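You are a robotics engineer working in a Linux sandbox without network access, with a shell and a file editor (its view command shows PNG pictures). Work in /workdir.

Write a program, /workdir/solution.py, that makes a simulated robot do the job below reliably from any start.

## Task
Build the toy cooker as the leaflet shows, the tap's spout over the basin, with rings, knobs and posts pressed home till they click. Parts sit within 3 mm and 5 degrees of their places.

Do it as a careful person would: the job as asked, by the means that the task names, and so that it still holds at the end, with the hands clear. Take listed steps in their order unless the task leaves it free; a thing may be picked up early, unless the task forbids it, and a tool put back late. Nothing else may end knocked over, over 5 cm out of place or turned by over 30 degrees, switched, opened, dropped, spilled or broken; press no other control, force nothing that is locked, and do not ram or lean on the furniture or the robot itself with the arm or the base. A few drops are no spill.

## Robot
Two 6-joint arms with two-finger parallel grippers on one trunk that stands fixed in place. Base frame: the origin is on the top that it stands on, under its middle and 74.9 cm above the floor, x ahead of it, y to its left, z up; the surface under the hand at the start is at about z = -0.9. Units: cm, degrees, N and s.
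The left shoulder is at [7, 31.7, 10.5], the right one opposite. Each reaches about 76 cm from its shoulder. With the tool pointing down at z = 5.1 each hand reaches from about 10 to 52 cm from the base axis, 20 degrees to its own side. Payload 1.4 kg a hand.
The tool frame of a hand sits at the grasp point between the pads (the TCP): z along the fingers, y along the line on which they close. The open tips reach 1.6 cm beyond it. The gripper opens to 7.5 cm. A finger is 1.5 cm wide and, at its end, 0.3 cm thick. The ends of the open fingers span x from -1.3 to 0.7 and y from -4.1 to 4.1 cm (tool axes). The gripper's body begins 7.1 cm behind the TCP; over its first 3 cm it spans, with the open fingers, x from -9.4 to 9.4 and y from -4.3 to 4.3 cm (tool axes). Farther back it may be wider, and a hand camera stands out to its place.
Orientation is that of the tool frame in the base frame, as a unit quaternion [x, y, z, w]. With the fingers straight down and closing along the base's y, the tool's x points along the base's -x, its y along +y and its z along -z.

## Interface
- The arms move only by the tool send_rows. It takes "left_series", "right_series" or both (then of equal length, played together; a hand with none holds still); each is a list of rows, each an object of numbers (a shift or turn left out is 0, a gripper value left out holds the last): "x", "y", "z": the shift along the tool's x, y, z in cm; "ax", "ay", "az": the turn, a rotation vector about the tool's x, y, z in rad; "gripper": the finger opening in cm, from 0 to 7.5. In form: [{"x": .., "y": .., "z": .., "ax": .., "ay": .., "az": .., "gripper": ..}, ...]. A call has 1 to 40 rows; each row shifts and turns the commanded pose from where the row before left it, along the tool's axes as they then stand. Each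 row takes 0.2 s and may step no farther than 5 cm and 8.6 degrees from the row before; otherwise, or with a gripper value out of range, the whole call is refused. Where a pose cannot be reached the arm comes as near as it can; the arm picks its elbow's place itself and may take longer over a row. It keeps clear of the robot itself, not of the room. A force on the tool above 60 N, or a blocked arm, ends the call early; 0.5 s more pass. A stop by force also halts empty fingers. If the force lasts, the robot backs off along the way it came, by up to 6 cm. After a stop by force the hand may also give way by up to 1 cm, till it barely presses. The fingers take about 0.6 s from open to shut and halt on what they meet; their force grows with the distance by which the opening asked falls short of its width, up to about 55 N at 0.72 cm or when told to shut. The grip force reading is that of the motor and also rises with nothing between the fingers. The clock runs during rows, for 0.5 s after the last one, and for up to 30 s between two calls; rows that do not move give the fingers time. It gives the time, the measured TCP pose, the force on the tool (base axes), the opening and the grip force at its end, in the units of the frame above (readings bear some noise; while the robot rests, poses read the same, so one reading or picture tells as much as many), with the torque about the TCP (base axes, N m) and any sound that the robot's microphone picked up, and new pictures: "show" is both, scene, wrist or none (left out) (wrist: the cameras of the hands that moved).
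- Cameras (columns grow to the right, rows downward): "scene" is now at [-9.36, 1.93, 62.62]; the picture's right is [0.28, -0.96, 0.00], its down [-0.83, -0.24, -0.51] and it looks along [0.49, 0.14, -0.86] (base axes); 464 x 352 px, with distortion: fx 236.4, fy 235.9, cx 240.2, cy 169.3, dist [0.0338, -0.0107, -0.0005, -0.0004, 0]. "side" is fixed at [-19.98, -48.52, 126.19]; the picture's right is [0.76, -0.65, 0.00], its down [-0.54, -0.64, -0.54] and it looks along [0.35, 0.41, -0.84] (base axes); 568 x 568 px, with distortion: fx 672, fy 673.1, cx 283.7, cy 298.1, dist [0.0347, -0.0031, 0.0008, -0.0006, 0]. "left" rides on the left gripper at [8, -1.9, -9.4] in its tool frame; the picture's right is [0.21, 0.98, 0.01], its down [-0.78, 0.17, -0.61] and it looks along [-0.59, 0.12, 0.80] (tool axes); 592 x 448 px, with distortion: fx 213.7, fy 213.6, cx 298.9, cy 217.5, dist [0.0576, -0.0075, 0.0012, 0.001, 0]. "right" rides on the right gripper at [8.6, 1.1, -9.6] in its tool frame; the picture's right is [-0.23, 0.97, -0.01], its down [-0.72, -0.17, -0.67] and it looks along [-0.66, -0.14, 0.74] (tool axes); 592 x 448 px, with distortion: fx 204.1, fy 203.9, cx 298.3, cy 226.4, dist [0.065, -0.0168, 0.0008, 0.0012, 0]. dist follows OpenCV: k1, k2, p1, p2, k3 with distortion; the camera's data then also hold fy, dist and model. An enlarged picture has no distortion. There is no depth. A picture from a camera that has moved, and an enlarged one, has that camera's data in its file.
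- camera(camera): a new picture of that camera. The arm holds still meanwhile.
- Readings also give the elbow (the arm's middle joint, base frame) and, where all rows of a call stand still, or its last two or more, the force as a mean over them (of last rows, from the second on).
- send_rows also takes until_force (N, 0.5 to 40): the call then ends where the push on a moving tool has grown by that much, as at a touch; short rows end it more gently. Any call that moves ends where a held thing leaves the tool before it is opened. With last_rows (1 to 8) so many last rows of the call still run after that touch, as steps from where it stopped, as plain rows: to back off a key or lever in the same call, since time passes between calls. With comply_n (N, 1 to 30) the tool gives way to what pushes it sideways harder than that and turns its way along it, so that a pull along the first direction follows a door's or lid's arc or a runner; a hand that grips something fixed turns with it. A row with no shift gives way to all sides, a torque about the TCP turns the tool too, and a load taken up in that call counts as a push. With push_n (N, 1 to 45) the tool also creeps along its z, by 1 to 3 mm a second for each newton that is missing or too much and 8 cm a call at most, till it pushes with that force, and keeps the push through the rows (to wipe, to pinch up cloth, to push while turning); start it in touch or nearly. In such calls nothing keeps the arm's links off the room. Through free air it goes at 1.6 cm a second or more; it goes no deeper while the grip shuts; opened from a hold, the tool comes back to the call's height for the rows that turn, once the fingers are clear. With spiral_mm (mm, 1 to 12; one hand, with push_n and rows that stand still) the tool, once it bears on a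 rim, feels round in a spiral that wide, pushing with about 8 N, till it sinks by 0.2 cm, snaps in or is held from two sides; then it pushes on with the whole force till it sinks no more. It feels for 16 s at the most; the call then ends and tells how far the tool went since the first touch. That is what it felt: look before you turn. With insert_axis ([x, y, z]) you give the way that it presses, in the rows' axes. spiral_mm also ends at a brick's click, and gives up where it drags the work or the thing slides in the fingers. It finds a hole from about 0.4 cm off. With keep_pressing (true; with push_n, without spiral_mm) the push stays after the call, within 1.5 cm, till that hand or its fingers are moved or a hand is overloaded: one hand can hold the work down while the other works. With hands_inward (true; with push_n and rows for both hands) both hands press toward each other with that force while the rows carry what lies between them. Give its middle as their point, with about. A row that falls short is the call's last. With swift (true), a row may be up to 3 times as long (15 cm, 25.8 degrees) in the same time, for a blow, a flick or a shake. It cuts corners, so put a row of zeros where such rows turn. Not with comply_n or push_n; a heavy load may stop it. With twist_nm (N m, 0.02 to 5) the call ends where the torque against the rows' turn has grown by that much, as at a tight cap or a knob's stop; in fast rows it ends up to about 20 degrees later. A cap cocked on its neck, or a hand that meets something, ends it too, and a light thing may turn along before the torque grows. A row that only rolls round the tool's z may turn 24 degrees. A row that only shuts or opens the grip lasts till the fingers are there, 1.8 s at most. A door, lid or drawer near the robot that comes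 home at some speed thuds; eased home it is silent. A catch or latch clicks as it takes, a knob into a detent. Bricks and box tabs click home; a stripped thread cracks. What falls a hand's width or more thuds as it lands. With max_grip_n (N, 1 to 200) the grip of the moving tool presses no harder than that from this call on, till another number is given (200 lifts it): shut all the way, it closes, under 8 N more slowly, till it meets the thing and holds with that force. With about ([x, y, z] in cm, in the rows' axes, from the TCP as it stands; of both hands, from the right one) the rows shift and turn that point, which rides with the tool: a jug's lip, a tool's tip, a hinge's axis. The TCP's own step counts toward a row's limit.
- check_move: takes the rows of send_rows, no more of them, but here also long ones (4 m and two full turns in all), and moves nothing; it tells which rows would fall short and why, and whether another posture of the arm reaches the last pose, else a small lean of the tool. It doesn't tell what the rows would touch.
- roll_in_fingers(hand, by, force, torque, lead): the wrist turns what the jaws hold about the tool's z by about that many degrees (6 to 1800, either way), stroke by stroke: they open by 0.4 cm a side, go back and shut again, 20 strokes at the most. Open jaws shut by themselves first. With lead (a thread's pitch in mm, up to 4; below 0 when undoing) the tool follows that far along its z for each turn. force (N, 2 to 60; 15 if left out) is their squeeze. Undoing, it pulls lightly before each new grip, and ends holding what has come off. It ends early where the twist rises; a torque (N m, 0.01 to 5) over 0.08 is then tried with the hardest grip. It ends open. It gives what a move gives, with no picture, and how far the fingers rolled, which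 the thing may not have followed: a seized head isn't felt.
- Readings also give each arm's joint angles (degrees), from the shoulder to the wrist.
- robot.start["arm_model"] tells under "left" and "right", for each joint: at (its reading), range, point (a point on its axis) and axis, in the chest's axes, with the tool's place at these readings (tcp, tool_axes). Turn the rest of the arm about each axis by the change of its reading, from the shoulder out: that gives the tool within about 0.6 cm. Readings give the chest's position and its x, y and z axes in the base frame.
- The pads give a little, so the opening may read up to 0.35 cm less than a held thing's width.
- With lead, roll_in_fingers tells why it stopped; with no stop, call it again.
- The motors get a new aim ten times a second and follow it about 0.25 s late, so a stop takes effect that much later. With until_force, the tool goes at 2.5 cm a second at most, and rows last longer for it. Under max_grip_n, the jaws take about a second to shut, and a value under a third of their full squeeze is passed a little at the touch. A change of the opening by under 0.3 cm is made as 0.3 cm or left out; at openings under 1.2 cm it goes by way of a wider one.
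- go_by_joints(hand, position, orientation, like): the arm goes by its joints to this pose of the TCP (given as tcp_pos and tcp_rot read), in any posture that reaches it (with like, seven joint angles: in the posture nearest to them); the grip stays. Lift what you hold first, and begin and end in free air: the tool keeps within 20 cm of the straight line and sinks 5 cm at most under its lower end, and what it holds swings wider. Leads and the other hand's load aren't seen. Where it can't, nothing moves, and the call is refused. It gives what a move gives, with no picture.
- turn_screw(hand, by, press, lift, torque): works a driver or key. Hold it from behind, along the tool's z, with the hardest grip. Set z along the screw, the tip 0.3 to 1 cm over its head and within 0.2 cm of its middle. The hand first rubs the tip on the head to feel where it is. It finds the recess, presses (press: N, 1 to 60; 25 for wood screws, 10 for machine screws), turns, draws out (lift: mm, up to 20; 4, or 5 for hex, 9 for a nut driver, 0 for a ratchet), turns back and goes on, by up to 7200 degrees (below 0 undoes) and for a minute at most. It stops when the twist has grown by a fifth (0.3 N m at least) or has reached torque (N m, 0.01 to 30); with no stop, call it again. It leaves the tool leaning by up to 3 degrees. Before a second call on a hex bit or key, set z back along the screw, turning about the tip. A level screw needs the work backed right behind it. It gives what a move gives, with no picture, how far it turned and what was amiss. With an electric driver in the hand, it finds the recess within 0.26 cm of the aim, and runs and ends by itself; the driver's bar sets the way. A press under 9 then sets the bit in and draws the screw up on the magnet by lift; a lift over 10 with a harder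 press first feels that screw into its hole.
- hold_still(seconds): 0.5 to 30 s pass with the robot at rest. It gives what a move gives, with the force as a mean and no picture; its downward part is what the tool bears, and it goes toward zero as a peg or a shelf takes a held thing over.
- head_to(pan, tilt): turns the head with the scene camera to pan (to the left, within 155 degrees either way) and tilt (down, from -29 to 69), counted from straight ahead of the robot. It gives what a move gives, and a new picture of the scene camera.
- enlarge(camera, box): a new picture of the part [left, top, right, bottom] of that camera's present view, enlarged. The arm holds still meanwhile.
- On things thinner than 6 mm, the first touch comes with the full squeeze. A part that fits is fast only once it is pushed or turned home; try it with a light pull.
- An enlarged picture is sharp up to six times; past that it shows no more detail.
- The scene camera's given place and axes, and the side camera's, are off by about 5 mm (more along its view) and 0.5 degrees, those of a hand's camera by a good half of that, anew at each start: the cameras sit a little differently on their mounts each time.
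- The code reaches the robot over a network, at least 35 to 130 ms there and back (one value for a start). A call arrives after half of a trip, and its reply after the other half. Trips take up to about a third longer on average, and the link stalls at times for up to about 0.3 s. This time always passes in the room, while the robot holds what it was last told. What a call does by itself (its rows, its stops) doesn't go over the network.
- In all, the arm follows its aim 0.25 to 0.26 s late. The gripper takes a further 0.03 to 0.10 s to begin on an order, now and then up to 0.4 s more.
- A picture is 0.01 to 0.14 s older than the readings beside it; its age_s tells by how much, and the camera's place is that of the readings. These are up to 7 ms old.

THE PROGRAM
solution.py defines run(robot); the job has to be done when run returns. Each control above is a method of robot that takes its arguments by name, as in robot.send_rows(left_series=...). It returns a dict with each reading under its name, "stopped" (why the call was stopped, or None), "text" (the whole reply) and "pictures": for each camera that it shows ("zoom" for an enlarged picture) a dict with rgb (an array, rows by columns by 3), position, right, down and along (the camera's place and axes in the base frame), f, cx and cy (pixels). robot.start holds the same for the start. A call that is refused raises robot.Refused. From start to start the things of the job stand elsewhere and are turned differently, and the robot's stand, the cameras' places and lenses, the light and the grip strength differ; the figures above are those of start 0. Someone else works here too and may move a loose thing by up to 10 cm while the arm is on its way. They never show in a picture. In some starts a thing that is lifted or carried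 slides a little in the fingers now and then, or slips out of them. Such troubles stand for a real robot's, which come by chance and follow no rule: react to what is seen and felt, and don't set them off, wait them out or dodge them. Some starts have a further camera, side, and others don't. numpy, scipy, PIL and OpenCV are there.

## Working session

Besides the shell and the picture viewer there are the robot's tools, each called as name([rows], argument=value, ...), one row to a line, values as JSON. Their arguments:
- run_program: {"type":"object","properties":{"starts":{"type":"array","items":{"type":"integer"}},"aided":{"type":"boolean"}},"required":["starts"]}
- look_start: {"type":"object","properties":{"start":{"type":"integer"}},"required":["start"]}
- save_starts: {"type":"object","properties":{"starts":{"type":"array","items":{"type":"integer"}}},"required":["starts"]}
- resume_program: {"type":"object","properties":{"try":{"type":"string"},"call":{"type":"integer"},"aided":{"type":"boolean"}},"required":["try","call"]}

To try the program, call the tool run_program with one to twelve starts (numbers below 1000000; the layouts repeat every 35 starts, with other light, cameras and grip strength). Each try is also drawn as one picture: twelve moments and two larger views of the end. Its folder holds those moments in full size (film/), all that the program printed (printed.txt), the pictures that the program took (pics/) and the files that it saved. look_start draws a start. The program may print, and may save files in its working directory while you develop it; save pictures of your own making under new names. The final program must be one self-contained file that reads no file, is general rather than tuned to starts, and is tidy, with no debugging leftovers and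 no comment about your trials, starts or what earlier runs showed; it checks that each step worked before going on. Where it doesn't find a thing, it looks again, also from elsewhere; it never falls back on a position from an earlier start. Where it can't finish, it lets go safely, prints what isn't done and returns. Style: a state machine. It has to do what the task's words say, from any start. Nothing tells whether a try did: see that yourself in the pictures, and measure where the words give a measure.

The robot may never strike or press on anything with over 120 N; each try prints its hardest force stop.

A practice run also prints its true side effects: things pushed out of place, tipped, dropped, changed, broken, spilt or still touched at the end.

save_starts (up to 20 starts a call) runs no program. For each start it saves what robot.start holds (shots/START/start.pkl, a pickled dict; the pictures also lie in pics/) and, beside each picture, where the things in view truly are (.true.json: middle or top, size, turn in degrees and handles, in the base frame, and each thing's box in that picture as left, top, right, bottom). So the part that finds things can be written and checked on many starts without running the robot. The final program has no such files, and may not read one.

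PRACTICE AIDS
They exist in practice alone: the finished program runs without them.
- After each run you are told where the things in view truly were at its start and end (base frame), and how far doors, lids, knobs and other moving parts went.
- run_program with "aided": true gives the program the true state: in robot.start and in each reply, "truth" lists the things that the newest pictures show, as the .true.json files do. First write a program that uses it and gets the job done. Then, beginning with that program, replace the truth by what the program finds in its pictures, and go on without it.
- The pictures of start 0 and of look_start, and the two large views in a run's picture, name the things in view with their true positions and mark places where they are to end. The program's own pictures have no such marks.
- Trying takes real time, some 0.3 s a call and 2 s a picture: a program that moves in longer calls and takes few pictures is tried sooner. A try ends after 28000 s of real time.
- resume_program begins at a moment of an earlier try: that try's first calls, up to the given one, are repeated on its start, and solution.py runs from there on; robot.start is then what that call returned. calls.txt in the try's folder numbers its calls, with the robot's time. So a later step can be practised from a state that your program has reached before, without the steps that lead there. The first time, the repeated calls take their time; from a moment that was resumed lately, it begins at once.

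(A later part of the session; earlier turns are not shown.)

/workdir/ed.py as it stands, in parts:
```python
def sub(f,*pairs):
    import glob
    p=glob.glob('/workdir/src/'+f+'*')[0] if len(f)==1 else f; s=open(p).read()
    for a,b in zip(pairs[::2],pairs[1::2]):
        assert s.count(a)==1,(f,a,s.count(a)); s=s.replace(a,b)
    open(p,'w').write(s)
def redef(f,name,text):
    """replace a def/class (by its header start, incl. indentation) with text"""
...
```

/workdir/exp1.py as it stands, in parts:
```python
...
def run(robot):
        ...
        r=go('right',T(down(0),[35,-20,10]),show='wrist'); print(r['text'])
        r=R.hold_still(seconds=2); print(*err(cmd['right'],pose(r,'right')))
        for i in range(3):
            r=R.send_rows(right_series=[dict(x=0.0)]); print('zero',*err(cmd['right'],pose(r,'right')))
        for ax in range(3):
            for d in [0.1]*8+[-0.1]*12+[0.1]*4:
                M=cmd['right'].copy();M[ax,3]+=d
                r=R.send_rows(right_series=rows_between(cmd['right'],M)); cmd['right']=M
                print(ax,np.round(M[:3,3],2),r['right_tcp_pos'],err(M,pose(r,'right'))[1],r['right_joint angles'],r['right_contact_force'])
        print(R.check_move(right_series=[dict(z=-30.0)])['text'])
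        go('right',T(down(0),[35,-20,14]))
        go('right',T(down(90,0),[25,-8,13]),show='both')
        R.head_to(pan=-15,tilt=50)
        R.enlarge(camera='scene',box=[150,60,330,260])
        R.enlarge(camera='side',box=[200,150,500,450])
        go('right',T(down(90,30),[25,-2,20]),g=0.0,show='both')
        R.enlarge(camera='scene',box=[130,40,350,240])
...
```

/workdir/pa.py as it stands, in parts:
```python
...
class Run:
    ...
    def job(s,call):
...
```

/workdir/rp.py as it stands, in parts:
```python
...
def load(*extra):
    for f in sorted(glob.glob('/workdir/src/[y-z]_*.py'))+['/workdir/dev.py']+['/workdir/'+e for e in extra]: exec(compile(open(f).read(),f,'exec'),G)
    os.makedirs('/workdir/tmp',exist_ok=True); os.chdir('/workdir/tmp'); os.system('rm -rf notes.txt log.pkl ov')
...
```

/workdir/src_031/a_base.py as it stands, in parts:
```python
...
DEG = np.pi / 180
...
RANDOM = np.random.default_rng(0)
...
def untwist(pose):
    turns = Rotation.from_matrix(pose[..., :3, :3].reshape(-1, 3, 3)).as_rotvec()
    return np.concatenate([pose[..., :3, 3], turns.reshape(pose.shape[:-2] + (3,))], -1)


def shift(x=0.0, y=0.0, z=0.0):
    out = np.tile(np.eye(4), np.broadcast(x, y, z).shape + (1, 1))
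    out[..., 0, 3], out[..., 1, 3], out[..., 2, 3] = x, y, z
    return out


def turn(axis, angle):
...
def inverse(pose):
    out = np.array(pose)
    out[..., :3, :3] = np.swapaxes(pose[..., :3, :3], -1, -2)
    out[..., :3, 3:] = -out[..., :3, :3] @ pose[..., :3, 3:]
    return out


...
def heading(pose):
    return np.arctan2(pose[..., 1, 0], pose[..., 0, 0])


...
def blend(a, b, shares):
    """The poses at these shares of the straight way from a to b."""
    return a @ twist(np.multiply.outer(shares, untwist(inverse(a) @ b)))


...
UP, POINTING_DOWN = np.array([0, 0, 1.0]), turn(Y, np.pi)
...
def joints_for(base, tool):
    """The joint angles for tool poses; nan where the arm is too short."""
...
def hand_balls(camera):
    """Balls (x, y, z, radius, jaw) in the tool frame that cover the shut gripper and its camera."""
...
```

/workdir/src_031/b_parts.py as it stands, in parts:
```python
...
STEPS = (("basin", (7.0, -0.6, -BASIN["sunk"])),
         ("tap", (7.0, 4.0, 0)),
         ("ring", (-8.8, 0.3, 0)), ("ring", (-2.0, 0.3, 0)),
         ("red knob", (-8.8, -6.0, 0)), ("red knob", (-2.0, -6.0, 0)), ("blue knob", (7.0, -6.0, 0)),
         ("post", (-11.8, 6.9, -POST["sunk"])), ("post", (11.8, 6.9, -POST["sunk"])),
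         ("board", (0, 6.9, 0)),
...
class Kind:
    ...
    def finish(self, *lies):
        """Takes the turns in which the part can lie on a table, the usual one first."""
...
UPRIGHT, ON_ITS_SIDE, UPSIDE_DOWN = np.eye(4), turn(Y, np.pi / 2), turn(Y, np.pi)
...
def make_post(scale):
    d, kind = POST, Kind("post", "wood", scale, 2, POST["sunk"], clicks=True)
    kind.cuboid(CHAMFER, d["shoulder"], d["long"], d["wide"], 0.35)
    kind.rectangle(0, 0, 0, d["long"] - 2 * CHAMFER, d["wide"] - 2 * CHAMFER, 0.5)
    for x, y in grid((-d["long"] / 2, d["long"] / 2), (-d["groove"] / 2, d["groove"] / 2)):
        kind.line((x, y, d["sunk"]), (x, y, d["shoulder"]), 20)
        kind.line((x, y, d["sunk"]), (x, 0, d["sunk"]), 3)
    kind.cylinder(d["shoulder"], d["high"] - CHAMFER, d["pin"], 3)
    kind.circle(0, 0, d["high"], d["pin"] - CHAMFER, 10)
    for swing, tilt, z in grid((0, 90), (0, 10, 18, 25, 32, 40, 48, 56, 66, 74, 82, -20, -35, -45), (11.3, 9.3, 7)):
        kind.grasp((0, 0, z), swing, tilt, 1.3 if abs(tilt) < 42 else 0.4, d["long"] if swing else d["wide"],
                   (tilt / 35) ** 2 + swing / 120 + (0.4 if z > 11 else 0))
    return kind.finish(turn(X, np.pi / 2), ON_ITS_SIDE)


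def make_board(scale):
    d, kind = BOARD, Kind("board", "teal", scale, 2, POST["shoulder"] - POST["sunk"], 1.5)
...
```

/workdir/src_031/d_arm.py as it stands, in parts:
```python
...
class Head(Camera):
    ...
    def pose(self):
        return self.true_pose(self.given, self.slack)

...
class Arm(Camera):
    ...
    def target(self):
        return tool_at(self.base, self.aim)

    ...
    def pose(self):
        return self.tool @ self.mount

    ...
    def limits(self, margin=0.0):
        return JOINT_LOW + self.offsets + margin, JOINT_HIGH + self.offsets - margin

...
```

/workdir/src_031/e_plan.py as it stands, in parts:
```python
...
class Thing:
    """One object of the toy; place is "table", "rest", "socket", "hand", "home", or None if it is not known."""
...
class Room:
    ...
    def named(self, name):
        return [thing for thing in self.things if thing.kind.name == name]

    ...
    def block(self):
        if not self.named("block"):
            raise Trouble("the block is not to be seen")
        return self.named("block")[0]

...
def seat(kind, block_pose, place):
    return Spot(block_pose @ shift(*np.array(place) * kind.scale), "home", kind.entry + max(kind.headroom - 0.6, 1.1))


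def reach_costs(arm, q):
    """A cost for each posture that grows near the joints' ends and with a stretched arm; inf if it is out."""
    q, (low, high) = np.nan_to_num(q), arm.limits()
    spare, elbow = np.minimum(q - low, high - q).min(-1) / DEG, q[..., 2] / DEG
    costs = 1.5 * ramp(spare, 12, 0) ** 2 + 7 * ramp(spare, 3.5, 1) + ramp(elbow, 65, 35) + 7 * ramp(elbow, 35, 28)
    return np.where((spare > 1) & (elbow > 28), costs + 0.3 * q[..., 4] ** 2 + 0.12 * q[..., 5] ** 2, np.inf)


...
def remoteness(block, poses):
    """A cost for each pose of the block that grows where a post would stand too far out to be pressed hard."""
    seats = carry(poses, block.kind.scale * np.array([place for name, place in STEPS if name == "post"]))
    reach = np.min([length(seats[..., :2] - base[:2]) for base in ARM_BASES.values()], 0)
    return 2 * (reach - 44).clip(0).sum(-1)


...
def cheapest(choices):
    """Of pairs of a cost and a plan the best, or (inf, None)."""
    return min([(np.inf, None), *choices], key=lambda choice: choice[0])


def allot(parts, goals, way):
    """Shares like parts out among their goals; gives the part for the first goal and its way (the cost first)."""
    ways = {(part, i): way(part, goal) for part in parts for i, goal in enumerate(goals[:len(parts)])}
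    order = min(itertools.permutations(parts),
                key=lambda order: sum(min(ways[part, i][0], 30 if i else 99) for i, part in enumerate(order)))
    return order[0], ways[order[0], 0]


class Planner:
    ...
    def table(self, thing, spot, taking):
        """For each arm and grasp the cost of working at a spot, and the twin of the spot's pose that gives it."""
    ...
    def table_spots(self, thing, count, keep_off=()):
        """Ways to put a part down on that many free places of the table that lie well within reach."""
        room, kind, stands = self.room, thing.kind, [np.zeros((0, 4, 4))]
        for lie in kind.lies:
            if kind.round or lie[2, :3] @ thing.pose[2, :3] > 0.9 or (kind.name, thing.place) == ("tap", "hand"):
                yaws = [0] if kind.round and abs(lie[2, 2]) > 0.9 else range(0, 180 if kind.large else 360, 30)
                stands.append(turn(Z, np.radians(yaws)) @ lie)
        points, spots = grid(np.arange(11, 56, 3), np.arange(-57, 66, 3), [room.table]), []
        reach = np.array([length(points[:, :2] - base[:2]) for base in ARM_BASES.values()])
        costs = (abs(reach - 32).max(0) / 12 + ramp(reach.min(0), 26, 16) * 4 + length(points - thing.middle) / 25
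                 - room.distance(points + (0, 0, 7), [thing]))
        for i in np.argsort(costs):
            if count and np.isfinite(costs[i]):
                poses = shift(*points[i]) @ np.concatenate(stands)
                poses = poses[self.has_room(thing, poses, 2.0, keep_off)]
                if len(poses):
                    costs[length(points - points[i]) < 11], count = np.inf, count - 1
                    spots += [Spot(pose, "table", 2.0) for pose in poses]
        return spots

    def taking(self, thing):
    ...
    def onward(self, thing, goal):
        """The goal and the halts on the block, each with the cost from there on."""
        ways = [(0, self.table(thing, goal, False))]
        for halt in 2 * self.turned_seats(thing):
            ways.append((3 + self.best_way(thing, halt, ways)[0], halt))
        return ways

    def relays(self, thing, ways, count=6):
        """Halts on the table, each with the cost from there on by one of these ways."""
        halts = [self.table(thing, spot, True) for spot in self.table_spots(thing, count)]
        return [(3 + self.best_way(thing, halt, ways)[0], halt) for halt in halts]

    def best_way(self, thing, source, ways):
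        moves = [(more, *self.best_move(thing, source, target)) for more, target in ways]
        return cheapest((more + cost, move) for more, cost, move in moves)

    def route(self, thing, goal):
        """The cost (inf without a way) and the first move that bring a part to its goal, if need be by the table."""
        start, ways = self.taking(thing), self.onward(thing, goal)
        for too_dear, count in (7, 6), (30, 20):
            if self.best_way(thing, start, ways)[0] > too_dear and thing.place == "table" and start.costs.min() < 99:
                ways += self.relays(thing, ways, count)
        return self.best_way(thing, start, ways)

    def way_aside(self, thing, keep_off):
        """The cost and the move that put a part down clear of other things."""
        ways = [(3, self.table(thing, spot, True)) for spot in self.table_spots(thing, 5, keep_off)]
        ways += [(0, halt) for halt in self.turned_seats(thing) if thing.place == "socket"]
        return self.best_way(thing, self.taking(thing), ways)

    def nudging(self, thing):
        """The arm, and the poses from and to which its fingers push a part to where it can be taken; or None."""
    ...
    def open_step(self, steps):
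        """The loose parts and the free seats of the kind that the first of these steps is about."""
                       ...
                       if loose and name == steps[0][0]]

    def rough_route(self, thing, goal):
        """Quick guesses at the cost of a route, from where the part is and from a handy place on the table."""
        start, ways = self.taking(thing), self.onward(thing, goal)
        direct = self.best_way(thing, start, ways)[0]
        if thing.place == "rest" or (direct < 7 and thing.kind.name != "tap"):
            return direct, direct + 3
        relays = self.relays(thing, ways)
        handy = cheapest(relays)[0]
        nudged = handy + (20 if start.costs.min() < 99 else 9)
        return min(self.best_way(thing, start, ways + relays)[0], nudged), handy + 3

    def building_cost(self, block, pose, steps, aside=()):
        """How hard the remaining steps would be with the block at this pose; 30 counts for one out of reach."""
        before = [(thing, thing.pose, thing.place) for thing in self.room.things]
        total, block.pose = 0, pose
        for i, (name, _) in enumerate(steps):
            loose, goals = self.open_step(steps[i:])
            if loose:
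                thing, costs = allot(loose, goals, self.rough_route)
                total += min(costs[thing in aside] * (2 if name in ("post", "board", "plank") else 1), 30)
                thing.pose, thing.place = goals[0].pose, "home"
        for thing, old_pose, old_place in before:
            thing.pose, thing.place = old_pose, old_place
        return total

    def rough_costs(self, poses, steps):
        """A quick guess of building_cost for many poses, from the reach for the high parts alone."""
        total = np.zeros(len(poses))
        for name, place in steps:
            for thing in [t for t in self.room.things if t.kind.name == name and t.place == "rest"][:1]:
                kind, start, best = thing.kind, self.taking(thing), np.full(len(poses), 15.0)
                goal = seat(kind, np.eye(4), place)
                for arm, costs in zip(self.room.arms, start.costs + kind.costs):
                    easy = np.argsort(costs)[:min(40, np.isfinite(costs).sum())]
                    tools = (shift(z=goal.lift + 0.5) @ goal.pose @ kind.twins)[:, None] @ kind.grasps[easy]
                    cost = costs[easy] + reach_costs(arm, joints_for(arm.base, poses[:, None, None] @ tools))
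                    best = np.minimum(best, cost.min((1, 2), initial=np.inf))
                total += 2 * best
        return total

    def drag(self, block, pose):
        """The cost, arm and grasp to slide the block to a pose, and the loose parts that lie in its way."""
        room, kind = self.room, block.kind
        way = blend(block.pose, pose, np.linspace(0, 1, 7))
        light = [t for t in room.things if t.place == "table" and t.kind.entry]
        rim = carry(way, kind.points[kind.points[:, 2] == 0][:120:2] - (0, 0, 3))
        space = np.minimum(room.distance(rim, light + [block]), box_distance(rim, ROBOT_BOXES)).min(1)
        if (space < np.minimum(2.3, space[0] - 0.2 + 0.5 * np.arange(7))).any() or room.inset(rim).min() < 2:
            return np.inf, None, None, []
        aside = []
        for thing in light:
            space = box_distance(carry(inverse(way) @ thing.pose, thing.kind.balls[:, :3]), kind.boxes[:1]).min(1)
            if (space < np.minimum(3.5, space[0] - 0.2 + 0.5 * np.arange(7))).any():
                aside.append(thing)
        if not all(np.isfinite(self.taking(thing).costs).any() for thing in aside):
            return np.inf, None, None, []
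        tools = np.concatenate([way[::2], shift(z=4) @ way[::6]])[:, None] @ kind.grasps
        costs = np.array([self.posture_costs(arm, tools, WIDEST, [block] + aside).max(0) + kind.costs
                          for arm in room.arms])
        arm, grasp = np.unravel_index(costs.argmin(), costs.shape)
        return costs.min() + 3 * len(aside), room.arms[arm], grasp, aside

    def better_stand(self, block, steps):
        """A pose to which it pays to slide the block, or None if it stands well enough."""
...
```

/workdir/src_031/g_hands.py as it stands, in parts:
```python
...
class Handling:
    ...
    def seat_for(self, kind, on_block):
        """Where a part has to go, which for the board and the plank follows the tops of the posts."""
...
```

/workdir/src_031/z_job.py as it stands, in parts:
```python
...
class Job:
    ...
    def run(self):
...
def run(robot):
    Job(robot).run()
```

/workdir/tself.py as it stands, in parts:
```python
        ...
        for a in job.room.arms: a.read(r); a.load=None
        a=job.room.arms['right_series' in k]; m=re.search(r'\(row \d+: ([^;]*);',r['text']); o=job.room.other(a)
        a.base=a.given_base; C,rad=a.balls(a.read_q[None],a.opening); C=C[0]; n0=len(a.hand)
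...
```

```bash
cd /workdir && sed -n 1,200p src/f_survey.py
```

```text
# ---------------------------------------------------------------- finding things

def filled_rest(kinds):
    """The rest with the parts that start in it."""
    d, scale = REST, kinds["rest"].scale
    return [Thing(kinds["rest"], np.eye(4), None)] + [
        Thing(kinds[name], shift(*np.multiply((x, y, d["floor"]), scale)), "rest") for name, x, y in
        (("board", 0, d["board_y"]), ("post", -d["post_x"], d["post_y"]), ("post", d["post_x"], d["post_y"]))]


def best_of(tuples):
    return max(tuples, key=lambda values: values[0])


def sliding(things, reach, degrees, height=0.1):
    """The play of things that stand on the table as one."""
    upright = things[0].kind.round and abs(things[0].pose[2, 2]) > 0.9
    return Play(things, shift(*things[0].middle), (reach, reach, height), (0, 0, 0 if upright else degrees))


def leaning(thing, reach, degrees):
    """The play of a part that stands loosely in a slot."""
    return Play([thing], thing.pose @ shift(z=0.8), (reach, reach, reach / 3),
                (degrees, 0.1, 0.3) if thing.kind.name == "board" else degrees)


class Finder:
    """Looks for things on the table: first by their colours, then by their outlines."""

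    def __init__(self, room):
        self.room, self.refuted = room, {}              # by kind and camera, where a closer look has found nothing

    def cells(self, step, round_about=(25, 0), reach=95):
        """Points on the free part of the table that the arms can get at."""
        points = grid(*[np.arange(-reach, reach + 0.01, step)] * 2, [self.room.table]) + (*round_about[:2], 0)
        free = (self.room.inset(points) > 1) & (length(points[:, :2] - round_about[:2]) <= reach)
        free &= np.min([length(points[:, :2] - base[:2]) for base in ARM_BASES.values()], 0) < 78
        free &= box_distance(points, ROBOT_BOXES) > 1.5
        for thing in self.room.at("table"):
            free &= box_distance(carry(inverse(thing.pose), points + (0, 0, 1)), thing.kind.boxes[:1]) > 0.4
        return points[free]

    def top_view(self, pictures, maps, height=0.0):
        """The highest value that the pictures' maps have at that height over each cell of the room's grid."""
        cells = np.insert(np.indices(Room.CELLS[:2], float).reshape(2, -1).T, 2, self.room.table + height, 1)
        return np.max([lookup(image, picture.pixels(cells + Room.CORNER)) for picture, image in zip(pictures, maps)],
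                      0).reshape(Room.CELLS[:2])

    def map_table(self, pictures):
        top = ndimage.binary_opening(self.top_view(pictures, [p.colour("table") for p in pictures]) > 0.6, iterations=1)
        labels, count = ndimage.label(top)
        sizes = np.bincount(labels[top], minlength=count + 1)
        if sizes.max() < 1000:
            raise Trouble("the table is not to be seen")
        cells = np.argwhere(sizes[labels] > 120) + Room.CORNER[:2]
        corners = cv2.boxPoints(cv2.minAreaRect(cells.astype(np.float32)))
        self.room.edges = ConvexHull(corners).equations - (0, 0, 1)

    def map_clutter(self, pictures):
        """Takes whatever is neither table nor known for an obstacle, as high as the pictures allow it to be."""
        strange = [picture.strange(self.room.things) for picture in pictures]
        inside = self.room.inset(np.moveaxis(np.indices(Room.CELLS[:2]), 0, -1) + Room.CORNER[:2]) > 2.5
        standing = ndimage.binary_opening(inside & (self.top_view(pictures, strange) > 0))
        tallest = 2 * ndimage.maximum_filter(ndimage.distance_transform_edt(standing), 15)
        heights = np.zeros(Room.CELLS[:2])
        for height in range(int(tallest.max())):
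            standing &= (self.top_view(pictures, strange, height) > 0) & (height < tallest)
            heights += standing
        self.room.set_clutter(heights)

    def candidates(self, group, lies, pictures, cells, count):
        """The poses on these cells at which a group of things has the right colours, the best first."""
        kind, found = group[0].kind, []
        members = [(t.kind, inverse(group[0].pose) @ t.pose) for t in group
                   if t is group[0] or (t.place, t.kind.name) == ("rest", "post")]
        stands = [turn(Z, yaw * DEG) @ lie for lie in lies
                  for yaw in ([0] if kind.round and abs(lie[2, 2]) > 0.9 else range(0, 360, 12))]
        for picture in pictures:
            known = np.pad(picture.covered(self.room.things), 1)
            maps = [np.where(known, np.float32(0.2), picture.colour(part.colour)) for part, _ in members]
            for stand in stands:
                probes = cells[:, None] + carry(stand @ members[-1][1], members[-1][0].skin[:3])
                poses = shift(*cells[lookup(maps[-1], picture.pixels(probes)).mean(1) > 0.25].T) @ stand
                poses = poses[self.room.inset(carry(poses, kind.corners[:8])).min(1) > -3]
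                scores = np.mean([colour_match(picture, part, inverse(picture.pose) @ poses @ place, image)
                                  for (part, place), image in zip(members, maps)], 0)
                best = np.argsort(-scores)[:300 // len(stands) + 10]
                found += [(scores[i], poses[i]) for i in best if scores[i] > 0.15]
        chosen, middle = [], shift(*kind.middle)
        for _, pose in sorted(found, key=lambda pair: -pair[0]):
            if len(chosen) < count:
                distances, angles = gap(np.reshape(chosen, (-1, 4, 4)) @ middle, pose @ middle)
                if not ((distances < 0.25 * kind.radius + 1.5) & (angles < 30 * DEG)).any():
                    chosen.append(pose)
        return chosen

    def in_sight(self, thing, picture):
        """The share of a thing that neither the robot nor a large thing hides in a picture."""
        points = carry(thing.pose, thing.kind.skin)
        there = carry(inverse(picture.pose), points)
        concealed = self.room.concealed(points, picture.pose[None, :3, 3]) & (not thing.kind.large)
        return (picture.holds(picture.project(there)) & ~picture.behind_robot(there) & ~concealed).mean()

    def match(self, group, pose, picture, reach, degrees, rounds):
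        """Fits a group to a picture near a pose; gives a merit from 0 to 1, the pose, and the share in sight."""
        things = copy_at(group, pose)
        plays = [sliding(things, reach, degrees)]
        plays += [leaning(t, 0.06, 2 if t.kind.name == "board" else 0.3) for t in things[1:] if t.place == "rest"]
        fit = Fit([picture], things, plays, [thing for thing in self.room.things if thing not in group])
        fit.search(things[:4], rounds, 200 * len(plays)).polish()
        merits = [fit.merit(thing) for thing in things[:len(plays)]]
        merit = min(np.mean(merits), 1.2 * merits[0]) * ramp(fit.colour(things[0]), 0.05, 0.4)
        self.fit = fit  #D
        return merit, things[0].pose, self.in_sight(things[0], picture)

    def confirm(self, group, view, camera):
        """Whether a group still stands about where it did, as far as a view or else a closer look can tell."""
        merit, pose, shown = self.match(group, group[0].pose, view, 0.2, 1, 0)
        if merit < 0.4 and shown > 0.7:
            merit, pose, _ = self.match(group, group[0].pose, camera.zoom(group[0].corners, 3), 0.4, 4, 6)
            note("confirm", group[0].kind.name, "%.2f" % merit)  #D
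            if merit < 0.3:
                return False
            set_down(group, pose)
        return True

    def showing(self, parts, picture):
        """How well those of these parts that are in view show at their places on the block."""
        block = self.room.block
        fit = Fit([picture], [block] + parts, [Play([picture], block.pose, 0.4, 0.6)], self.room.things)
        fit.search([block], 7).polish(0.15)
        self.fit = fit  #D
        return {part: fit.quality(part) for part in parts if fit.shows(part)}

    def judge(self, group, pose, picture, reach, degrees, trust=1.0):
        """The merit and the pose of a find; a small part has to be in plain sight."""
        merit, pose, shown = self.match(group, pose, picture, reach, degrees, 6)
        return trust * merit * (1 if group[0].kind.large else ramp(shown, 0.4, 0.9)), pose

    def recognise(self, group, picture, near):
        """The merit and the pose of the best fit of a group near a point."""
        kind, fits = group[0].kind, [(0, None)]
        cells = self.cells(0.7 + kind.radius / 30, near, 3)
        for i, lie in enumerate(kind.lies):
            trust = 0.75 if kind.round and i else 1                     # plain sides fit more easily than the top
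            for pose in self.candidates(group, [lie], [picture], cells, 5 if kind.name == "tap" else 3):
                if best_of(fits)[0] * kind.contrast < 0.7 * trust:
                    fits.append(self.judge(group, pose, picture, 0.4 + kind.radius / 25, 8, trust))
        merit, best = best_of(fits)
        if merit > 0.1:
            fits += [self.judge(group, pose, picture, 0.25, 3) for pose in self.lookalikes(kind, best)]
        return best_of(fits)

    def lookalikes(self, kind, pose):
        """The poses that are easily taken for this one: the rest turned about its posts, the tap about its column."""
        if kind.name == "rest":
            return [pose @ shift(y=2 * REST["post_y"] * kind.scale) @ turn(Z, np.pi)]
        rolled = [turn(Z, heading(pose @ ON_ITS_SIDE) - heading(lie @ ON_ITS_SIDE)) @ lie for lie in kind.lies]
        return [shift(*(pose - other)[:2, 3], self.room.table) @ other for other in rolled if kind.name == "tap"]

    def find(self, group, views, camera, least=0.38):
        """Takes closer looks where a missing group last was, and at likely places in the views, till it is found."""
        first, kind, looked_at, found = group[0], group[0].kind, [], [(least, None, None)]
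        refuted = self.refuted.setdefault((kind.name, camera), [])

        def closer_look(pose):
            return camera.zoom(np.vstack([thing.corners for thing in copy_at(group, pose)]), 3)

        if first.place and camera.name == "scene":
            found.append((*self.judge(group, first.pose, closer_look(first.pose), 0.6, 4), first.place))
            note("  recall", kind.name, "%.2f" % found[-1][0])  #D
        for pose in self.candidates(group, kind.lies, views, self.cells(0.8 + kind.radius / 18), 60):
            middle = Thing(kind, pose).middle
            if len(looked_at) == 4 or found[-1][0] > 0.55:
                break
            if all(length(middle - point) > 3 for point in refuted + looked_at):
                looked_at.append(middle)
                found.append((*self.recognise(group, closer_look(pose), middle), "table"))
                note("  look", kind.name, middle[:2], "%.2f" % found[-1][0])  #D
                if found[-1][0] < least - 0.1:
                    refuted.append(middle)
        _, pose, place = best_of(found)
        if place:
            first.place = place
            self.room.missing.remove(group)
            self.room.things += set_down(group, pose)
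            note("FOUND", kind.name, first.middle[:2], "%.2f" % _, first.pose[2, :3])  #D

    def find_missing(self, views, camera):
        """Large things go first and metal ones last, so that what is found cannot be taken for the others."""
        for group in sorted(self.room.missing, key=lambda g: (g[0].kind.colour == "metal", -g[0].kind.radius)):
            self.find(group, views, camera)

    def find_sized(self, make, views, camera):
        """Finds a thing whose size is not known yet."""
        kind, best, pictures = make(1.0), (0.2, []), []
        for pose in self.candidates([Thing(kind, np.eye(4))], kind.lies, views, self.cells(2), 4):
            thing = Thing(kind, pose)
```

```bash
cd /workdir && grep -h "TROUBLE" runs/0{16,18,22,29,31}_*/notes.txt | sed 's/^\[[^]]*\] //' | cut -c1-70 | sort | uniq -c | sort -rn; grep -l "slipped" runs/*/notes.txt
```

```text
     39 TROUBLE the tap is out of reach
     27 TROUBLE the tap is not where it was
     16 TROUBLE the post is not to be found
     16 TROUBLE the board is not to be found
     13 TROUBLE the tap lay out of reach
     10 TROUBLE the board is out of reach
      8 TROUBLE the post sticks in the rest
      8 TROUBLE the post lay out of reach
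      8 TROUBLE the board lay out of reach
      8 TROUBLE the blue knob lay out of reach
      7 TROUBLE the basin is not to be found
      6 TROUBLE the basin does not go in
      5 TROUBLE the plank is not to be found
      4 TROUBLE the board is not where it was
      3 TROUBLE the right hand's camera cannot be brought to see the block
      3 TROUBLE the fingers do not get down to the ring
      3 TROUBLE the fingers did not get hold of the tap
      3 TROUBLE no free way for the right arm
      2 TROUBLE the red knob does not go in
      2 TROUBLE the left hand's camera cannot be brought to see the block
      2 TROUBLE the board does not sit right
      2 TROUBLE the block is not where it was
      2 TROUBLE the basin does not sit right
      2 TROUBLE stopped in row 8 (right hand): the held thing left the tool; t
      1 TROUBLE the tap is not to be found
      1 TROUBLE the tap is not seen where it should be
      1 TROUBLE the tap has moved
      1 TROUBLE the tap does not sit right
      1 TROUBLE the tap does not go in
      1 TROUBLE the ring is not where it was
      1 TROUBLE the red knob is not where it was
      1 TROUBLE the plank is out of reach
      1 TROUBLE the plank is not where it was
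      1 TROUBLE the plank is not seen where it should be
      1 TROUBLE the plank does not go in
      1 TROUBLE the fingers do not get down to the tap
      1 TROUBLE the board is not seen where it should be
      1 TROUBLE the board does not go in
      1 TROUBLE the blue knob is not where it was
      1 TROUBLE the basin is not where it was
      1 TROUBLE the basin has moved
      1 TROUBLE stopped in row 8 (left hand): the held thing left the tool; th
      1 TROUBLE stopped in row 7 (left hand): the held thing left the tool; th
      1 TROUBLE stopped in row 4 (left hand): the held thing left the tool; th
      1 TROUBLE stopped in row 33 (right hand): the held thing left the tool; 
runs/024_start57/notes.txt
```

```bash
cd /workdir && for f in $(grep -l "held thing left" runs/*/notes.txt); do echo "== $f"; grep -E "CHOSE|held thing left|FOUND|TROUBLE" $f | grep -B1 -A3 "held thing left" | cut -c1-110 | head -12; done
```

```text
== runs/015_start4/notes.txt
[87 35] FOUND tap [51.56 33.89] 0.51 [-1.    0.   -0.05]
[134 48] STOPPED stopped in row 4 (left hand): the held thing left the tool; the commanded pose is now the mea
[134 48] TROUBLE stopped in row 4 (left hand): the held thing left the tool; the commanded pose is now the mea
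[144 50] CHOSE basin 1.8 left 3 home tilt 24
[192 57] CHOSE tap 13.1 left 47 table tilt 78
[215 58] CHOSE tap 6.6 left 7 home tilt 58
== runs/016_start41/notes.txt
[730 110] CHOSE board 3.3 right 142 home tilt 55
[793 114] STOPPED stopped in row 8 (right hand): the held thing left the tool; the commanded pose is now the m
[793 114] TROUBLE stopped in row 8 (right hand): the held thing left the tool; the commanded pose is now the m
[802 115] TROUBLE the board is not to be found
[803 115] TROUBLE the board is not to be found
[804 115] TROUBLE the board is not to be found
== runs/018_start40/notes.txt
[1139 124] CHOSE basin 2.2 right 7 home tilt 10
[1296 132] STOPPED stopped in row 33 (right hand): the held thing left the tool; the commanded pose is now the
[1296 132] TROUBLE stopped in row 33 (right hand): the held thing left the tool; the commanded pose is now the
[1410 144] TROUBLE the tap is not seen where it should be
[1503 154] TROUBLE the basin is not to be found
[1590 163] TROUBLE the basin is not to be found
== runs/018_start51/notes.txt
[181 57] CHOSE tap 10.6 left 49 table tilt 65
[192 58] STOPPED stopped in row 4 (left hand): the held thing left the tool; the commanded pose is now the mea
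[192 58] TROUBLE stopped in row 4 (left hand): the held thing left the tool; the commanded pose is now the mea
[210 63] FOUND tap [59.7  31.56] 0.58 [-1.    0.   -0.05]
[211 65] CHOSE tap 13.0 left 50 table tilt 57
[244 67] CHOSE tap 5.0 right 53 home tilt 45
== runs/022_start74/notes.txt
[85 34] FOUND tap [51.13 34.22] 0.65 [-1.    0.   -0.05]
[151 55] STOPPED stopped in row 7 (left hand): the held thing left the tool; the commanded pose is now the mea
[151 55] TROUBLE stopped in row 7 (left hand): the held thing left the tool; the commanded pose is now the mea
[195 72] STOPPED stopped in row 8 (left hand): the held thing left the tool; the commanded pose is now the mea
[195 72] TROUBLE stopped in row 8 (left hand): the held thing left the tool; the commanded pose is now the mea
[208 76] CHOSE basin 2.0 left 3 home tilt 24
[264 82] CHOSE tap 21.2 left 70 table tilt 93
[296 86] CHOSE tap 13.1 right 5 socket tilt 62
== runs/024_start57/notes.txt
[207 2] STOPPED stopped in row 11 (left hand): the held thing left the tool; the commanded pose is now the mea
<run_path>.Trouble: stopped in row 11 (left hand): the held thing left the tool; the commanded pose is now the
== runs/029_start64/notes.txt
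[79 30] FOUND tap [23.6  27.24] 0.61 [-1.    0.   -0.05]
[185 91] STOPPED stopped in row 8 (right hand): the held thing left the tool; the commanded pose is now the me
[185 91] TROUBLE stopped in row 8 (right hand): the held thing left the tool; the commanded pose is now the me
[201 121] CHOSE basin 1.5 right 2 home tilt 16
[252 126] CHOSE tap 17.9 left 51 table tilt 52
[283 129] CHOSE tap 10.4 left 7 home tilt 58
```

```bash
cd /workdir && ./py <<'E'
from ed import *
sub('b','''    return kind.finish(turn(X, np.pi / 2), ON_ITS_SIDE)


def make_board''','''    return kind.finish(turn(X, np.pi / 2), ON_ITS_SIDE, UPRIGHT)


def make_board''')
sub('e','''            if kind.round or lie[2, :3] @ thing.pose[2, :3] > 0.9 or (kind.name, thing.place) == ("tap", "hand"):
''','''            up = UP if kind.name == "post" else thing.pose[2, :3]
            if kind.round or lie[2, :3] @ up > 0.9 or (kind.name, thing.place) == ("tap", "hand"):
''',
'''        return [(3 + self.best_way(thing, halt, ways)[0], halt) for halt in halts]
''','''        risk = 8 if thing.kind.name == "post" else 3                    # a post on its end topples easily
        return [(risk + self.best_way(thing, halt, ways)[0], halt) for halt in halts]
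''',
'''            if self.best_way(thing, start, ways)[0] > too_dear and thing.place == "table" and start.costs.min() < 99:
''','''            if self.best_way(thing, start, ways)[0] > too_dear and thing.place in ("table", "rest") and start.easiest < 99:
'''.replace('thing.place in ("table", "rest") and start.easiest < 99','at_hand'),
'''        start, ways = self.taking(thing), self.onward(thing, goal)
        for too_dear''','''        start, ways = self.taking(thing), self.onward(thing, goal)
        at_hand = thing.place in ("table", "rest") and np.isfinite(start.costs).any()
        for too_dear''')
redef('e','    def rough_route','''
    def rough_route(self, thing, goal):
        """Quick guesses at the cost of a route, from where the part is and from a handy place on the table."""
        start, ways = self.taking(thing), self.onward(thing, goal)
        direct = self.best_way(thing, start, ways)[0]
        if thing.place == "rest" or (direct < 7 and thing.kind.name != "tap"):
            relayed = 10 + start.costs.min() + ways[0][1].costs.min() if thing.kind.name == "post" else np.inf
            return min(direct, relayed), direct + 3
        relays = self.relays(thing, ways)
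        cost, handy = self.best_way(thing, start, ways + relays)[0], cheapest(relays)[0]
        if cost > handy + 20 and (np.isfinite(start.costs).any() or self.nudging(thing)):
            cost = handy + (20 if np.isfinite(start.costs).any() else 9)
        return cost, handy + 3
''')
sub('e','''        """How hard the remaining steps would be with the block at this pose; 30 counts for one out of reach."""''',
'''        """How hard the remaining steps would be with the block at this pose; 70 counts for one out of reach."""''',
'''(2 if name in ("post", "board", "plank") else 1), 30)''','''(2 if name in ("post", "board", "plank") else 1), 70)''')
redef('e','    def rough_costs','''
    def reach_guess(self, thing, place, poses):
        """For many poses of the block the cost of bringing a part to a place on it, as far as the joints decide."""
        kind, best = thing.kind, np.full(len(poses), 15.0)
        goal = seat(kind, np.eye(4), place)
        for arm, costs in zip(self.room.arms, self.taking(thing).costs + kind.costs):
            easy = np.argsort(costs)[:min(40, np.isfinite(costs).sum())]
            tools = (shift(z=goal.lift + 0.5) @ goal.pose @ kind.twins)[:, None] @ kind.grasps[easy]
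            cost = costs[easy] + reach_costs(arm, joints_for(arm.base, poses[:, None, None] @ tools))
            best = np.minimum(best, cost.min((1, 2), initial=np.inf))
        return best

    def rough_costs(self, poses, steps):
        """A quick guess of building_cost for many poses, from the reach for the parts in the rest alone."""
        total = np.zeros(len(poses))
        for name in "post", "board":
            costs = np.array([[self.reach_guess(thing, place, poses) for wanted, place in steps if wanted == name]
                              for thing in self.room.named(name) if thing.place == "rest"])
            if costs.size:
                total += costs.min(0).sum(0) + costs.min(1).sum(0)
        return total

    def hems_in(self, block, pose, thing):
        """Whether a part would be harder to take with the block at this pose."""
        here, block.pose = block.pose, pose
        cost, block.pose = self.taking(thing).costs.min(), here
        return cost > self.taking(thing).costs.min() + 0.8
''')
sub('e','''            if (space < np.minimum(3.5, space[0] - 0.2 + 0.5 * np.arange(7))).any():
                aside.append(thing)''','''            if ((space < np.minimum(3.5, space[0] - 0.2 + 0.5 * np.arange(7))).any()
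                    or (space[-1] < 12 and self.hems_in(block, pose, thing))):
                aside.append(thing)''')
E
grep -n "^UP\b\|^UP =\|UP," src/a_base.py | head -3
cat > treal.py <<'E'
"""planner check on real ARRANGE snapshots: treal.py run..."""
from pa import *
def first(d): return sorted(glob.glob('/workdir/runs/'+d+'/st/*ARRANGE*'))[0]
if 'restore' not in G: load()
for d in sys.argv[1:]:
    t0=time.time(); j=G['restore'](first(d),None); room,pl=j.room,j.planner; blk=room.block; out=[]
    for t in room.things:
        t.shunned=Counter()
    for a in room.arms:
        a.hand=hand_balls(a.given_mount[:3,3])
    c0=pl.building_cost(blk,blk.pose,STEPS); P=pl.better_stand(blk,STEPS); pre='%3.0f'%c0
    if P is not None:
        c,arm,g,aside=pl.drag(blk,P); pre+='>%2.0f %s(%3.0f,%3.0f,%3.0f)%s'%(pl.building_cost(blk,P,STEPS,aside),arm.side[0],*(P-blk.pose)[:2,3],np.degrees(heading(inverse(blk.pose)@P)),''.join(t.kind.name[:2] for t in aside))
        for k in range(8):
            c,arm,g,aside=pl.drag(blk,P)
            if not np.isfinite(c): pre+='!!'
            if not aside: break
            t=aside[0]; c,m=pl.way_aside(t,[Thing(blk.kind,p) for p in blend(blk.pose,P,np.linspace(0,1,5))])
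            if np.isfinite(c): t.pose=m.target.pose; pre+='.'
            else: pre+='!'; break
        blk.pose=shift(*RANDOM.normal(0,.4,2))@P@turn(Z,RANDOM.normal(0,1.5)*DEG)
    t1=time.time()-t0; B=blk.pose; pre+=' far%.0f'%(remoteness(blk,B)/2)
    for i,(name,p) in enumerate(STEPS):
        loose,goals=pl.open_step(STEPS[i:])
        if not loose: out.append('-'); continue
        goal=goals[0]; t,r=allot(loose,goals,pl.route)
        if np.isfinite(r[0]): m=r[1]; out.append('%s%s%.0f'%(m.arm.side[0].upper(),{'home':'','table':'t','socket':'s'}[m.target.place],r[0]))
        else: out.append('**'+name[:3]+('n' if t.place=='table' and pl.nudging(t) else ''))
        t.pose=goal.pose; t.place='home'
    n=int(d.split('start')[1]); print('%2d/%-3d %-30s'%(n%35,n,pre),' '.join(out),'%.0fs'%t1,flush=True)
E
python3 build.py dev >/dev/null; (python3 treal.py 031_start106 & python3 treal.py 031_start138; wait)
```

```text
123:UP, POINTING_DOWN = np.array([0, 0, 1.0]), turn(Y, np.pi)
33/138 117>51 l( -8,  0, 15)bl. far0  R1 Lt14 L2 R2 L2 R2 R2 L1 L1 L4 R4 209s
 1/106 212>72 l(  0,  0,-75) far0     L1 Lt15 L2 Rt8 L2 L3 L2 L3 Lt16 L2 L3 252s
```

```bash
cd /workdir && cat r.py; ls runs/031_start106/st | grep -E "^07[34]"; sed -n 1,50p dev.py
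```

```text
RESUME='/workdir/runs/029_start64/st/0727_PRESS.pkl'
def STOP(job): return job.state.name=='TAKE' and job.thing.kind.name=='plank' or job.troubles>3
0738_CHECK.pkl
0741_SURVEY.pkl
0745_REVIEW.pkl
0746_ARRANGE.pkl
0746_CHOOSE.pkl
0746_NUDGE.pkl
0746_RECOVER.pkl
0746_SURVEY.pkl
0747_REVIEW.pkl
0748_ARRANGE.pkl
0748_CHOOSE.pkl
0748_NUDGE.pkl
0748_RECOVER.pkl
0748_SURVEY.pkl
0749_REVIEW.pkl


# ================================================================ DEV ONLY
import pickle, time, os, sys, traceback
np.set_printoptions(precision=2,suppress=True,linewidth=200)
_LOG=[]; _T0=[0]
def note(*a):
    with open('notes.txt','a') as f: print('[%d %.0f]'%(len(_LOG)-1+_BASE[0],time.process_time()-_T0[0]),*a,file=f)
class Recorder:
    def __init__(s,robot):
        s._r=robot; s.start=robot.start; s.Refused=robot.Refused; _T0[0]=time.process_time(); s._add('start',{},robot.start)
    def _add(s,n,k,r):
        for c,p in r.get('pictures',{}).items(): p['call']=len(_LOG)+_BASE[0]
        e=(n,k,{a:({c:{x:y for x,y in p.items() if x!='rgb'} for c,p in b.items()} if a=='pictures' else b) for a,b in r.items()})
        _LOG.append(e)
        with open('log.pkl','ab') as f: pickle.dump(e,f)
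    def __getattr__(s,n):
        def f(**k):
            try: r=getattr(s._r,n)(**k)
            except s.Refused as e: note('REFUSED',n,str(e)[:300]); raise
            s._add(n,k,r)
            if r.get('stopped'): note('STOPPED',r['stopped'])
            if r.get('heard'): note('HEARD',r['heard'])
            return r
        return f
def true_things():
    out=[]
    for n,k,r in _LOG[::-1]:
        if r.get('truth'): return r['truth']
    return out
def overlay(fit,name,things=None):
    os.makedirs('ov',exist_ok=True)
    for j,p in enumerate(fit.pictures):
        im=p.rgb[:,:,::-1].copy(); k=2 if p.warp.any() else 1.3; im=cv2.resize(im,None,fx=k,fy=k,interpolation=cv2.INTER_CUBIC)
        for pic,t,pts,nr,_ac in fit.sights(things or fit.things,400):
            if pic is p:
                u=p.pixels(carry(t.pose,pts)); d,c=p.seek(u,nr,np.full(len(u),3.0))
                for a,dd,cc in zip(u,d,c): cv2.circle(im,tuple(np.round(((a+.5)*k-.5)*16).astype(int)),14,(0,255,0) if cc>.4 and abs(dd)<1.2 else (255,0,255),-1,cv2.LINE_AA,4)
        cv2.imwrite('ov/%s_%d.jpg'%(name,j),im,[1,88])
_pinit=Picture.__init__
def _pi(s,data,*a): _pinit(s,data,*a); s.call=data.get('call',-1)
Picture.__init__=_pi
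def guarded(f):
    def g(robot):
        try: f(robot)
        except Exception: note(traceback.format_exc()); print('CRASH')
    return g
def change(fit,t):
    a=fit.start[t]@shift(*t.kind.middle); b=t.pose@shift(*t.kind.middle)
    return np.r_[(b-a)[:3,3],untwist(b@inverse(a))[3:]/DEG]
```

```bash
cd /workdir && grep -n -E "^\[7(5[5-9]|6[0-9]|7[0-2]) " runs/031_start131/notes.txt | cut -c1-170; cat tj.py
```

```text
479:[758 101] measure q 0.75 0.75 n 214 327 blk [ 0.02 -0.04 -0.09  0.05  0.02 -0.11] part [-0.12  0.09  0.13 -0.14  0.36 -0.25]
480:[762 102] measure q 0.72 0.75 n 200 327 blk [ 0.01 -0.06 -0.   -0.04  0.08  0.02] part [ 0.05 -0.02  0.02  0.09 -0.18 -0.04]
481:[763 102]   enter [-6.57  7.73  1.38 16.14 12.4  10.15] -0.26 [3.  1.9 0.4]
482:[764 102]   enter [-6.18  7.53  1.03 15.54 12.03  9.81] -0.51 [-0.4  0.  -2.8]
483:[765 102]   enter [-5.92  7.21  0.6  14.86 11.56  9.78] -0.84 [3.1 4.3 2.5]
484:[766 102]   enter [-5.72  7.    0.27 14.12 11.24  9.63] -1.08 [ 0.7  1.6 -0.9]
485:[767 102]   enter [-5.35  6.54 -0.22 13.12 10.65  9.51] -1.47 [0.3 1.2 0.2]
486:[768 102]   enter [-4.89  5.94 -1.   11.84  9.84  9.52] -1.90 [0.5 1.3 0. ]
487:[768 102]   lower [-4.9   5.85  0.6  11.83  9.85  9.61] -1.90 [0.5 1.3 0. ]
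488:[769 102]   lower [-4.18  4.91 -0.49  9.74  8.53  9.49] -2.32 [-0.9 -0.8 -0.5]
"""tj.py run side a b: command vs read joints"""
from pa import *
R=Run(sys.argv[1]); side=sys.argv[2]; a,b=int(sys.argv[3]),int(sys.argv[4])
f=[x for x in R.snaps if int(os.path.basename(x)[:4])<a][-1]; job=G['restore'](f,None); arm=[x for x in job.room.arms if x.side==side][0]
P=tool_at(arm.given_base,arm.command); ref=None
for i in range(int(os.path.basename(f)[:4])+1,b+1):
    n,k,r=R.L[i-R.base]
    for row in k.get(side+'_series',[]): P=P@twist([row.get(x,0) for x in ('x','y','z','ax','ay','az')])
    if side+'_tcp_pos' not in r: continue
    arm.read(r); c=joints_for(arm.given_base,P)
    if i>=a:
        if ref is None: ref=c; print('q',c/DEG)
        print(i,'%.1f'%r['time'],n[:4],'c',(P-tool_at(arm.given_base,ref))[:3,3]*10,'off',(tool_at(arm.given_base,arm.read_q)-P)[:3,3]*10,untwist(tool_at(arm.given_base,arm.read_q)@inverse(P))[3:]/DEG,len(k.get(side+'_series',[])))
```

```bash
cd /workdir && python3 tj.py 031_start131 right 753 766; ./py <<'E'
from pa import *
R=Run('031_start131')
for c in (754,755,759,763):
    n,k,r=R.L[c]; print(c,n,r.get('right_joint angles'),[np.round(list(x.values()),3).tolist() for x in k.get('right_series',[])][:4], r['text'][:260].replace('\n',' | '))
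E
```

```text
q [-11.43 -17.99  64.73  44.98 -38.88  68.34]
753 1192.5 send c [-0. -0.  0.] off [ 3.37  1.23 -8.55] [0.2  1.78 0.16] 25
754 1198.0 send c [   4.08  389.2  -317.93] off [ 2.29  0.23 -0.41] [ 0.24 -0.08  0.1 ] 24
755 1199.0 send c [   2.62  391.1  -316.54] off [ 3.05  0.33 -1.51] [0.19 0.17 0.14] 2
759 1201.3 send c [   0.24  384.11 -319.06] off [ 0.12  1.32 -3.99] [-0.24  0.46  0.43] 3
763 1203.5 send c [  -0.44  382.86 -321.46] off [ 0.51  2.57 -1.48] [0.01 0.07 0.6 ] 3
764 1204.7 send c [  -1.36  378.57 -324.3 ] off [ 1.12  1.87 -2.15] [-0.    0.18  0.43] 3
765 1205.9 send c [  -3.24  375.67 -327.61] off [ 0.51  1.96 -3.04] [-0.13  0.19  0.49] 3
766 1207.1 send c [  -5.31  372.97 -331.46] off [ 1.17  2.36 -2.59] [-0.07  0.28  0.44] 3
754 send_rows [46.9, 14.4, 0.0, 66.6, 87.5, 115.3, 117.6] [[0.614, -0.187, 0.033, 0.008, 0.017, -0.001], [1.225, -0.381, 0.054, 0.017, 0.034, -0.002], [1.831, -0.591, 0.062, 0.026, 0.05, -0.005], [2.43, -0.827, 0.058, 0.037, 0.065, -0.008]] time: 1198.0 | left_tcp_pos: [27.36, 29.8, 61.29] | left_tcp_rot: [-0.003, 0.33, -0.018, 0.944] | left_contact_force: [0.5, -1.0, 0.5] | left_moment: [-0.01, 0.0, 0.01] | left_grip_width: 1.74 | left_finger_force: 0.1 | left_joint angles: [-0.4, -44.7, 0.0, 109.3, -26.0, 89
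755 send_rows [47.2, 14.6, 0.0, 66.3, 87.5, 115.4, 117.4] [[0.085, -0.008, -0.109, -0.003, 0.001, -0.002], [0.085, -0.007, -0.109, -0.003, 0.001, -0.002]] time: 1199.0 | left_tcp_pos: [27.36, 29.79, 61.29] | left_tcp_rot: [-0.003, 0.33, -0.018, 0.944] | left_contact_force: [0.3, -1.4, 1.4] | left_moment: [-0.02, 0.03, 0.02] | left_grip_width: 1.74 | left_finger_force: 0.1 | left_joint angles: [-0.4, -44.7, 0.0, 109.3, -26.0, 
759 send_rows [47.3, 13.6, 0.0, 68.6, 87.6, 115.7, 117.5] [[-0.132, -0.131, 0.058, 0.002, -0.003, -0.0], [-0.263, -0.264, 0.117, 0.005, -0.006, -0.0], [-0.131, -0.133, 0.06, 0.002, -0.003, -0.0]] time: 1201.3 | left_tcp_pos: [27.36, 29.79, 61.28] | left_tcp_rot: [-0.003, 0.33, -0.018, 0.944] | left_contact_force: [0.2, -1.4, 1.4] | left_moment: [-0.05, -0.01, 0.02] | left_grip_width: 1.74 | left_finger_force: 0.0 | left_joint angles: [-0.4, -44.7, 0.0, 109.3, -26.0,
763 send_rows [47.3, 13.5, 0.0, 68.6, 87.5, 115.6, 117.4] [[-0.008, -0.047, 0.051, 0.002, -0.001, -0.001], [-0.015, -0.094, 0.102, 0.004, -0.001, -0.001], [-0.007, -0.047, 0.051, 0.002, -0.001, -0.001]] time: 1203.5 | left_tcp_pos: [27.36, 29.8, 61.28] | left_tcp_rot: [-0.003, 0.33, -0.018, 0.944] | left_contact_force: [-0.6, -1.5, 0.7] | left_moment: [-0.02, 0.01, 0.06] | left_grip_width: 1.74 | left_finger_force: 0.1 | left_joint angles: [-0.4, -44.7, 0.0, 109.3, -26.0, 
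```

```bash
cd /workdir && grep -n -E "^\[7(3[0-9]|4[0-9]|5[0-8]) " runs/031_start131/notes.txt | cut -c1-170; ./py <<'E'
from pa import *
R=Run('031_start131'); j=R.job(752); print(j.state); arm=j.move.arm; t=j.thing; kind=t.kind; h=j.handling
print(np.array(arm.limits())/DEG)
above=shift(z=kind.entry+kind.headroom)
print('planned',joints_for(arm.base,above@j.move.target.pose@kind.grasps[arm.grasp])/DEG, arm.grasp, j.move.grasp)
print('aim',joints_for(arm.base,above@h.seat_for(kind,j.on_block)@inverse(arm.grip))/DEG)
print(untwist(inverse(j.move.target.pose)@h.seat_for(kind,j.on_block)))
print(untwist(arm.grip@kind.grasps[arm.grasp]))
print(j.on_block.round(2))
E
```

```text
463:[731 97] measure q 0.78 0.69 n 113 244 blk [ 0.    0.03  0.05  0.02  0.02 -0.12] part [-0.07 -0.    0.17 -0.01 -0.41 -0.33]
464:[731 97] SEATED board 0.04 0.12 0.5 False
465:[731 97] == SURVEY
466:[735 98] == REVIEW
467:[736 98]   review board 0.73 0.00
468:[736 98]   review tap 0.66 0.67
469:[736 98]   review basin 0.77 0.78
470:[736 98] == ARRANGE
471:[736 98] == CHOOSE
472:[736 99] CHOSE plank 7.5 right 138 home tilt 32
473:[736 99] == TAKE
474:[740 100] locate plank q 0.67 c 0.77 [ 0.45 -0.42 -0.    0.    0.    0.08] ['0.67']
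475:[745 100] locate plank q 0.66 c 0.70 [-0.07 -0.16 -0.03  0.    0.   -0.09] ['0.66']
476:[749 100] at grasp [-0.05  0.09 -0.02 -0.11  0.19  0.16]
477:[750 100] width 3.94 4.00 [ 0.   -0.01  0.06  0.07  0.21  0.18]
478:[752 100] == PLACE
479:[758 101] measure q 0.75 0.75 n 214 327 blk [ 0.02 -0.04 -0.09  0.05  0.02 -0.11] part [-0.12  0.09  0.13 -0.14  0.36 -0.25]
State.PLACE
[[-148.65  -87.47    2.23  -84.81  -86.39 -117.59]
 [ 147.35  118.53  175.23   91.19   89.61  118.41]]
planned [ 46.67  15.37  66.76 117.53 -23.81 128.99] 137 138
aim [ 46.59  15.23  67.   117.24 -23.68 128.85]
[-0.04  0.01  0.   -0.   -0.   -0.  ]
[-0.    0.   -0.06  0.   -0.    0.  ]
[[ 1.    0.    0.    0.  ]
 [ 0.    1.    0.    6.89]
 [ 0.    0.    1.   10.49]
 [ 0.    0.    0.    1.  ]]
```

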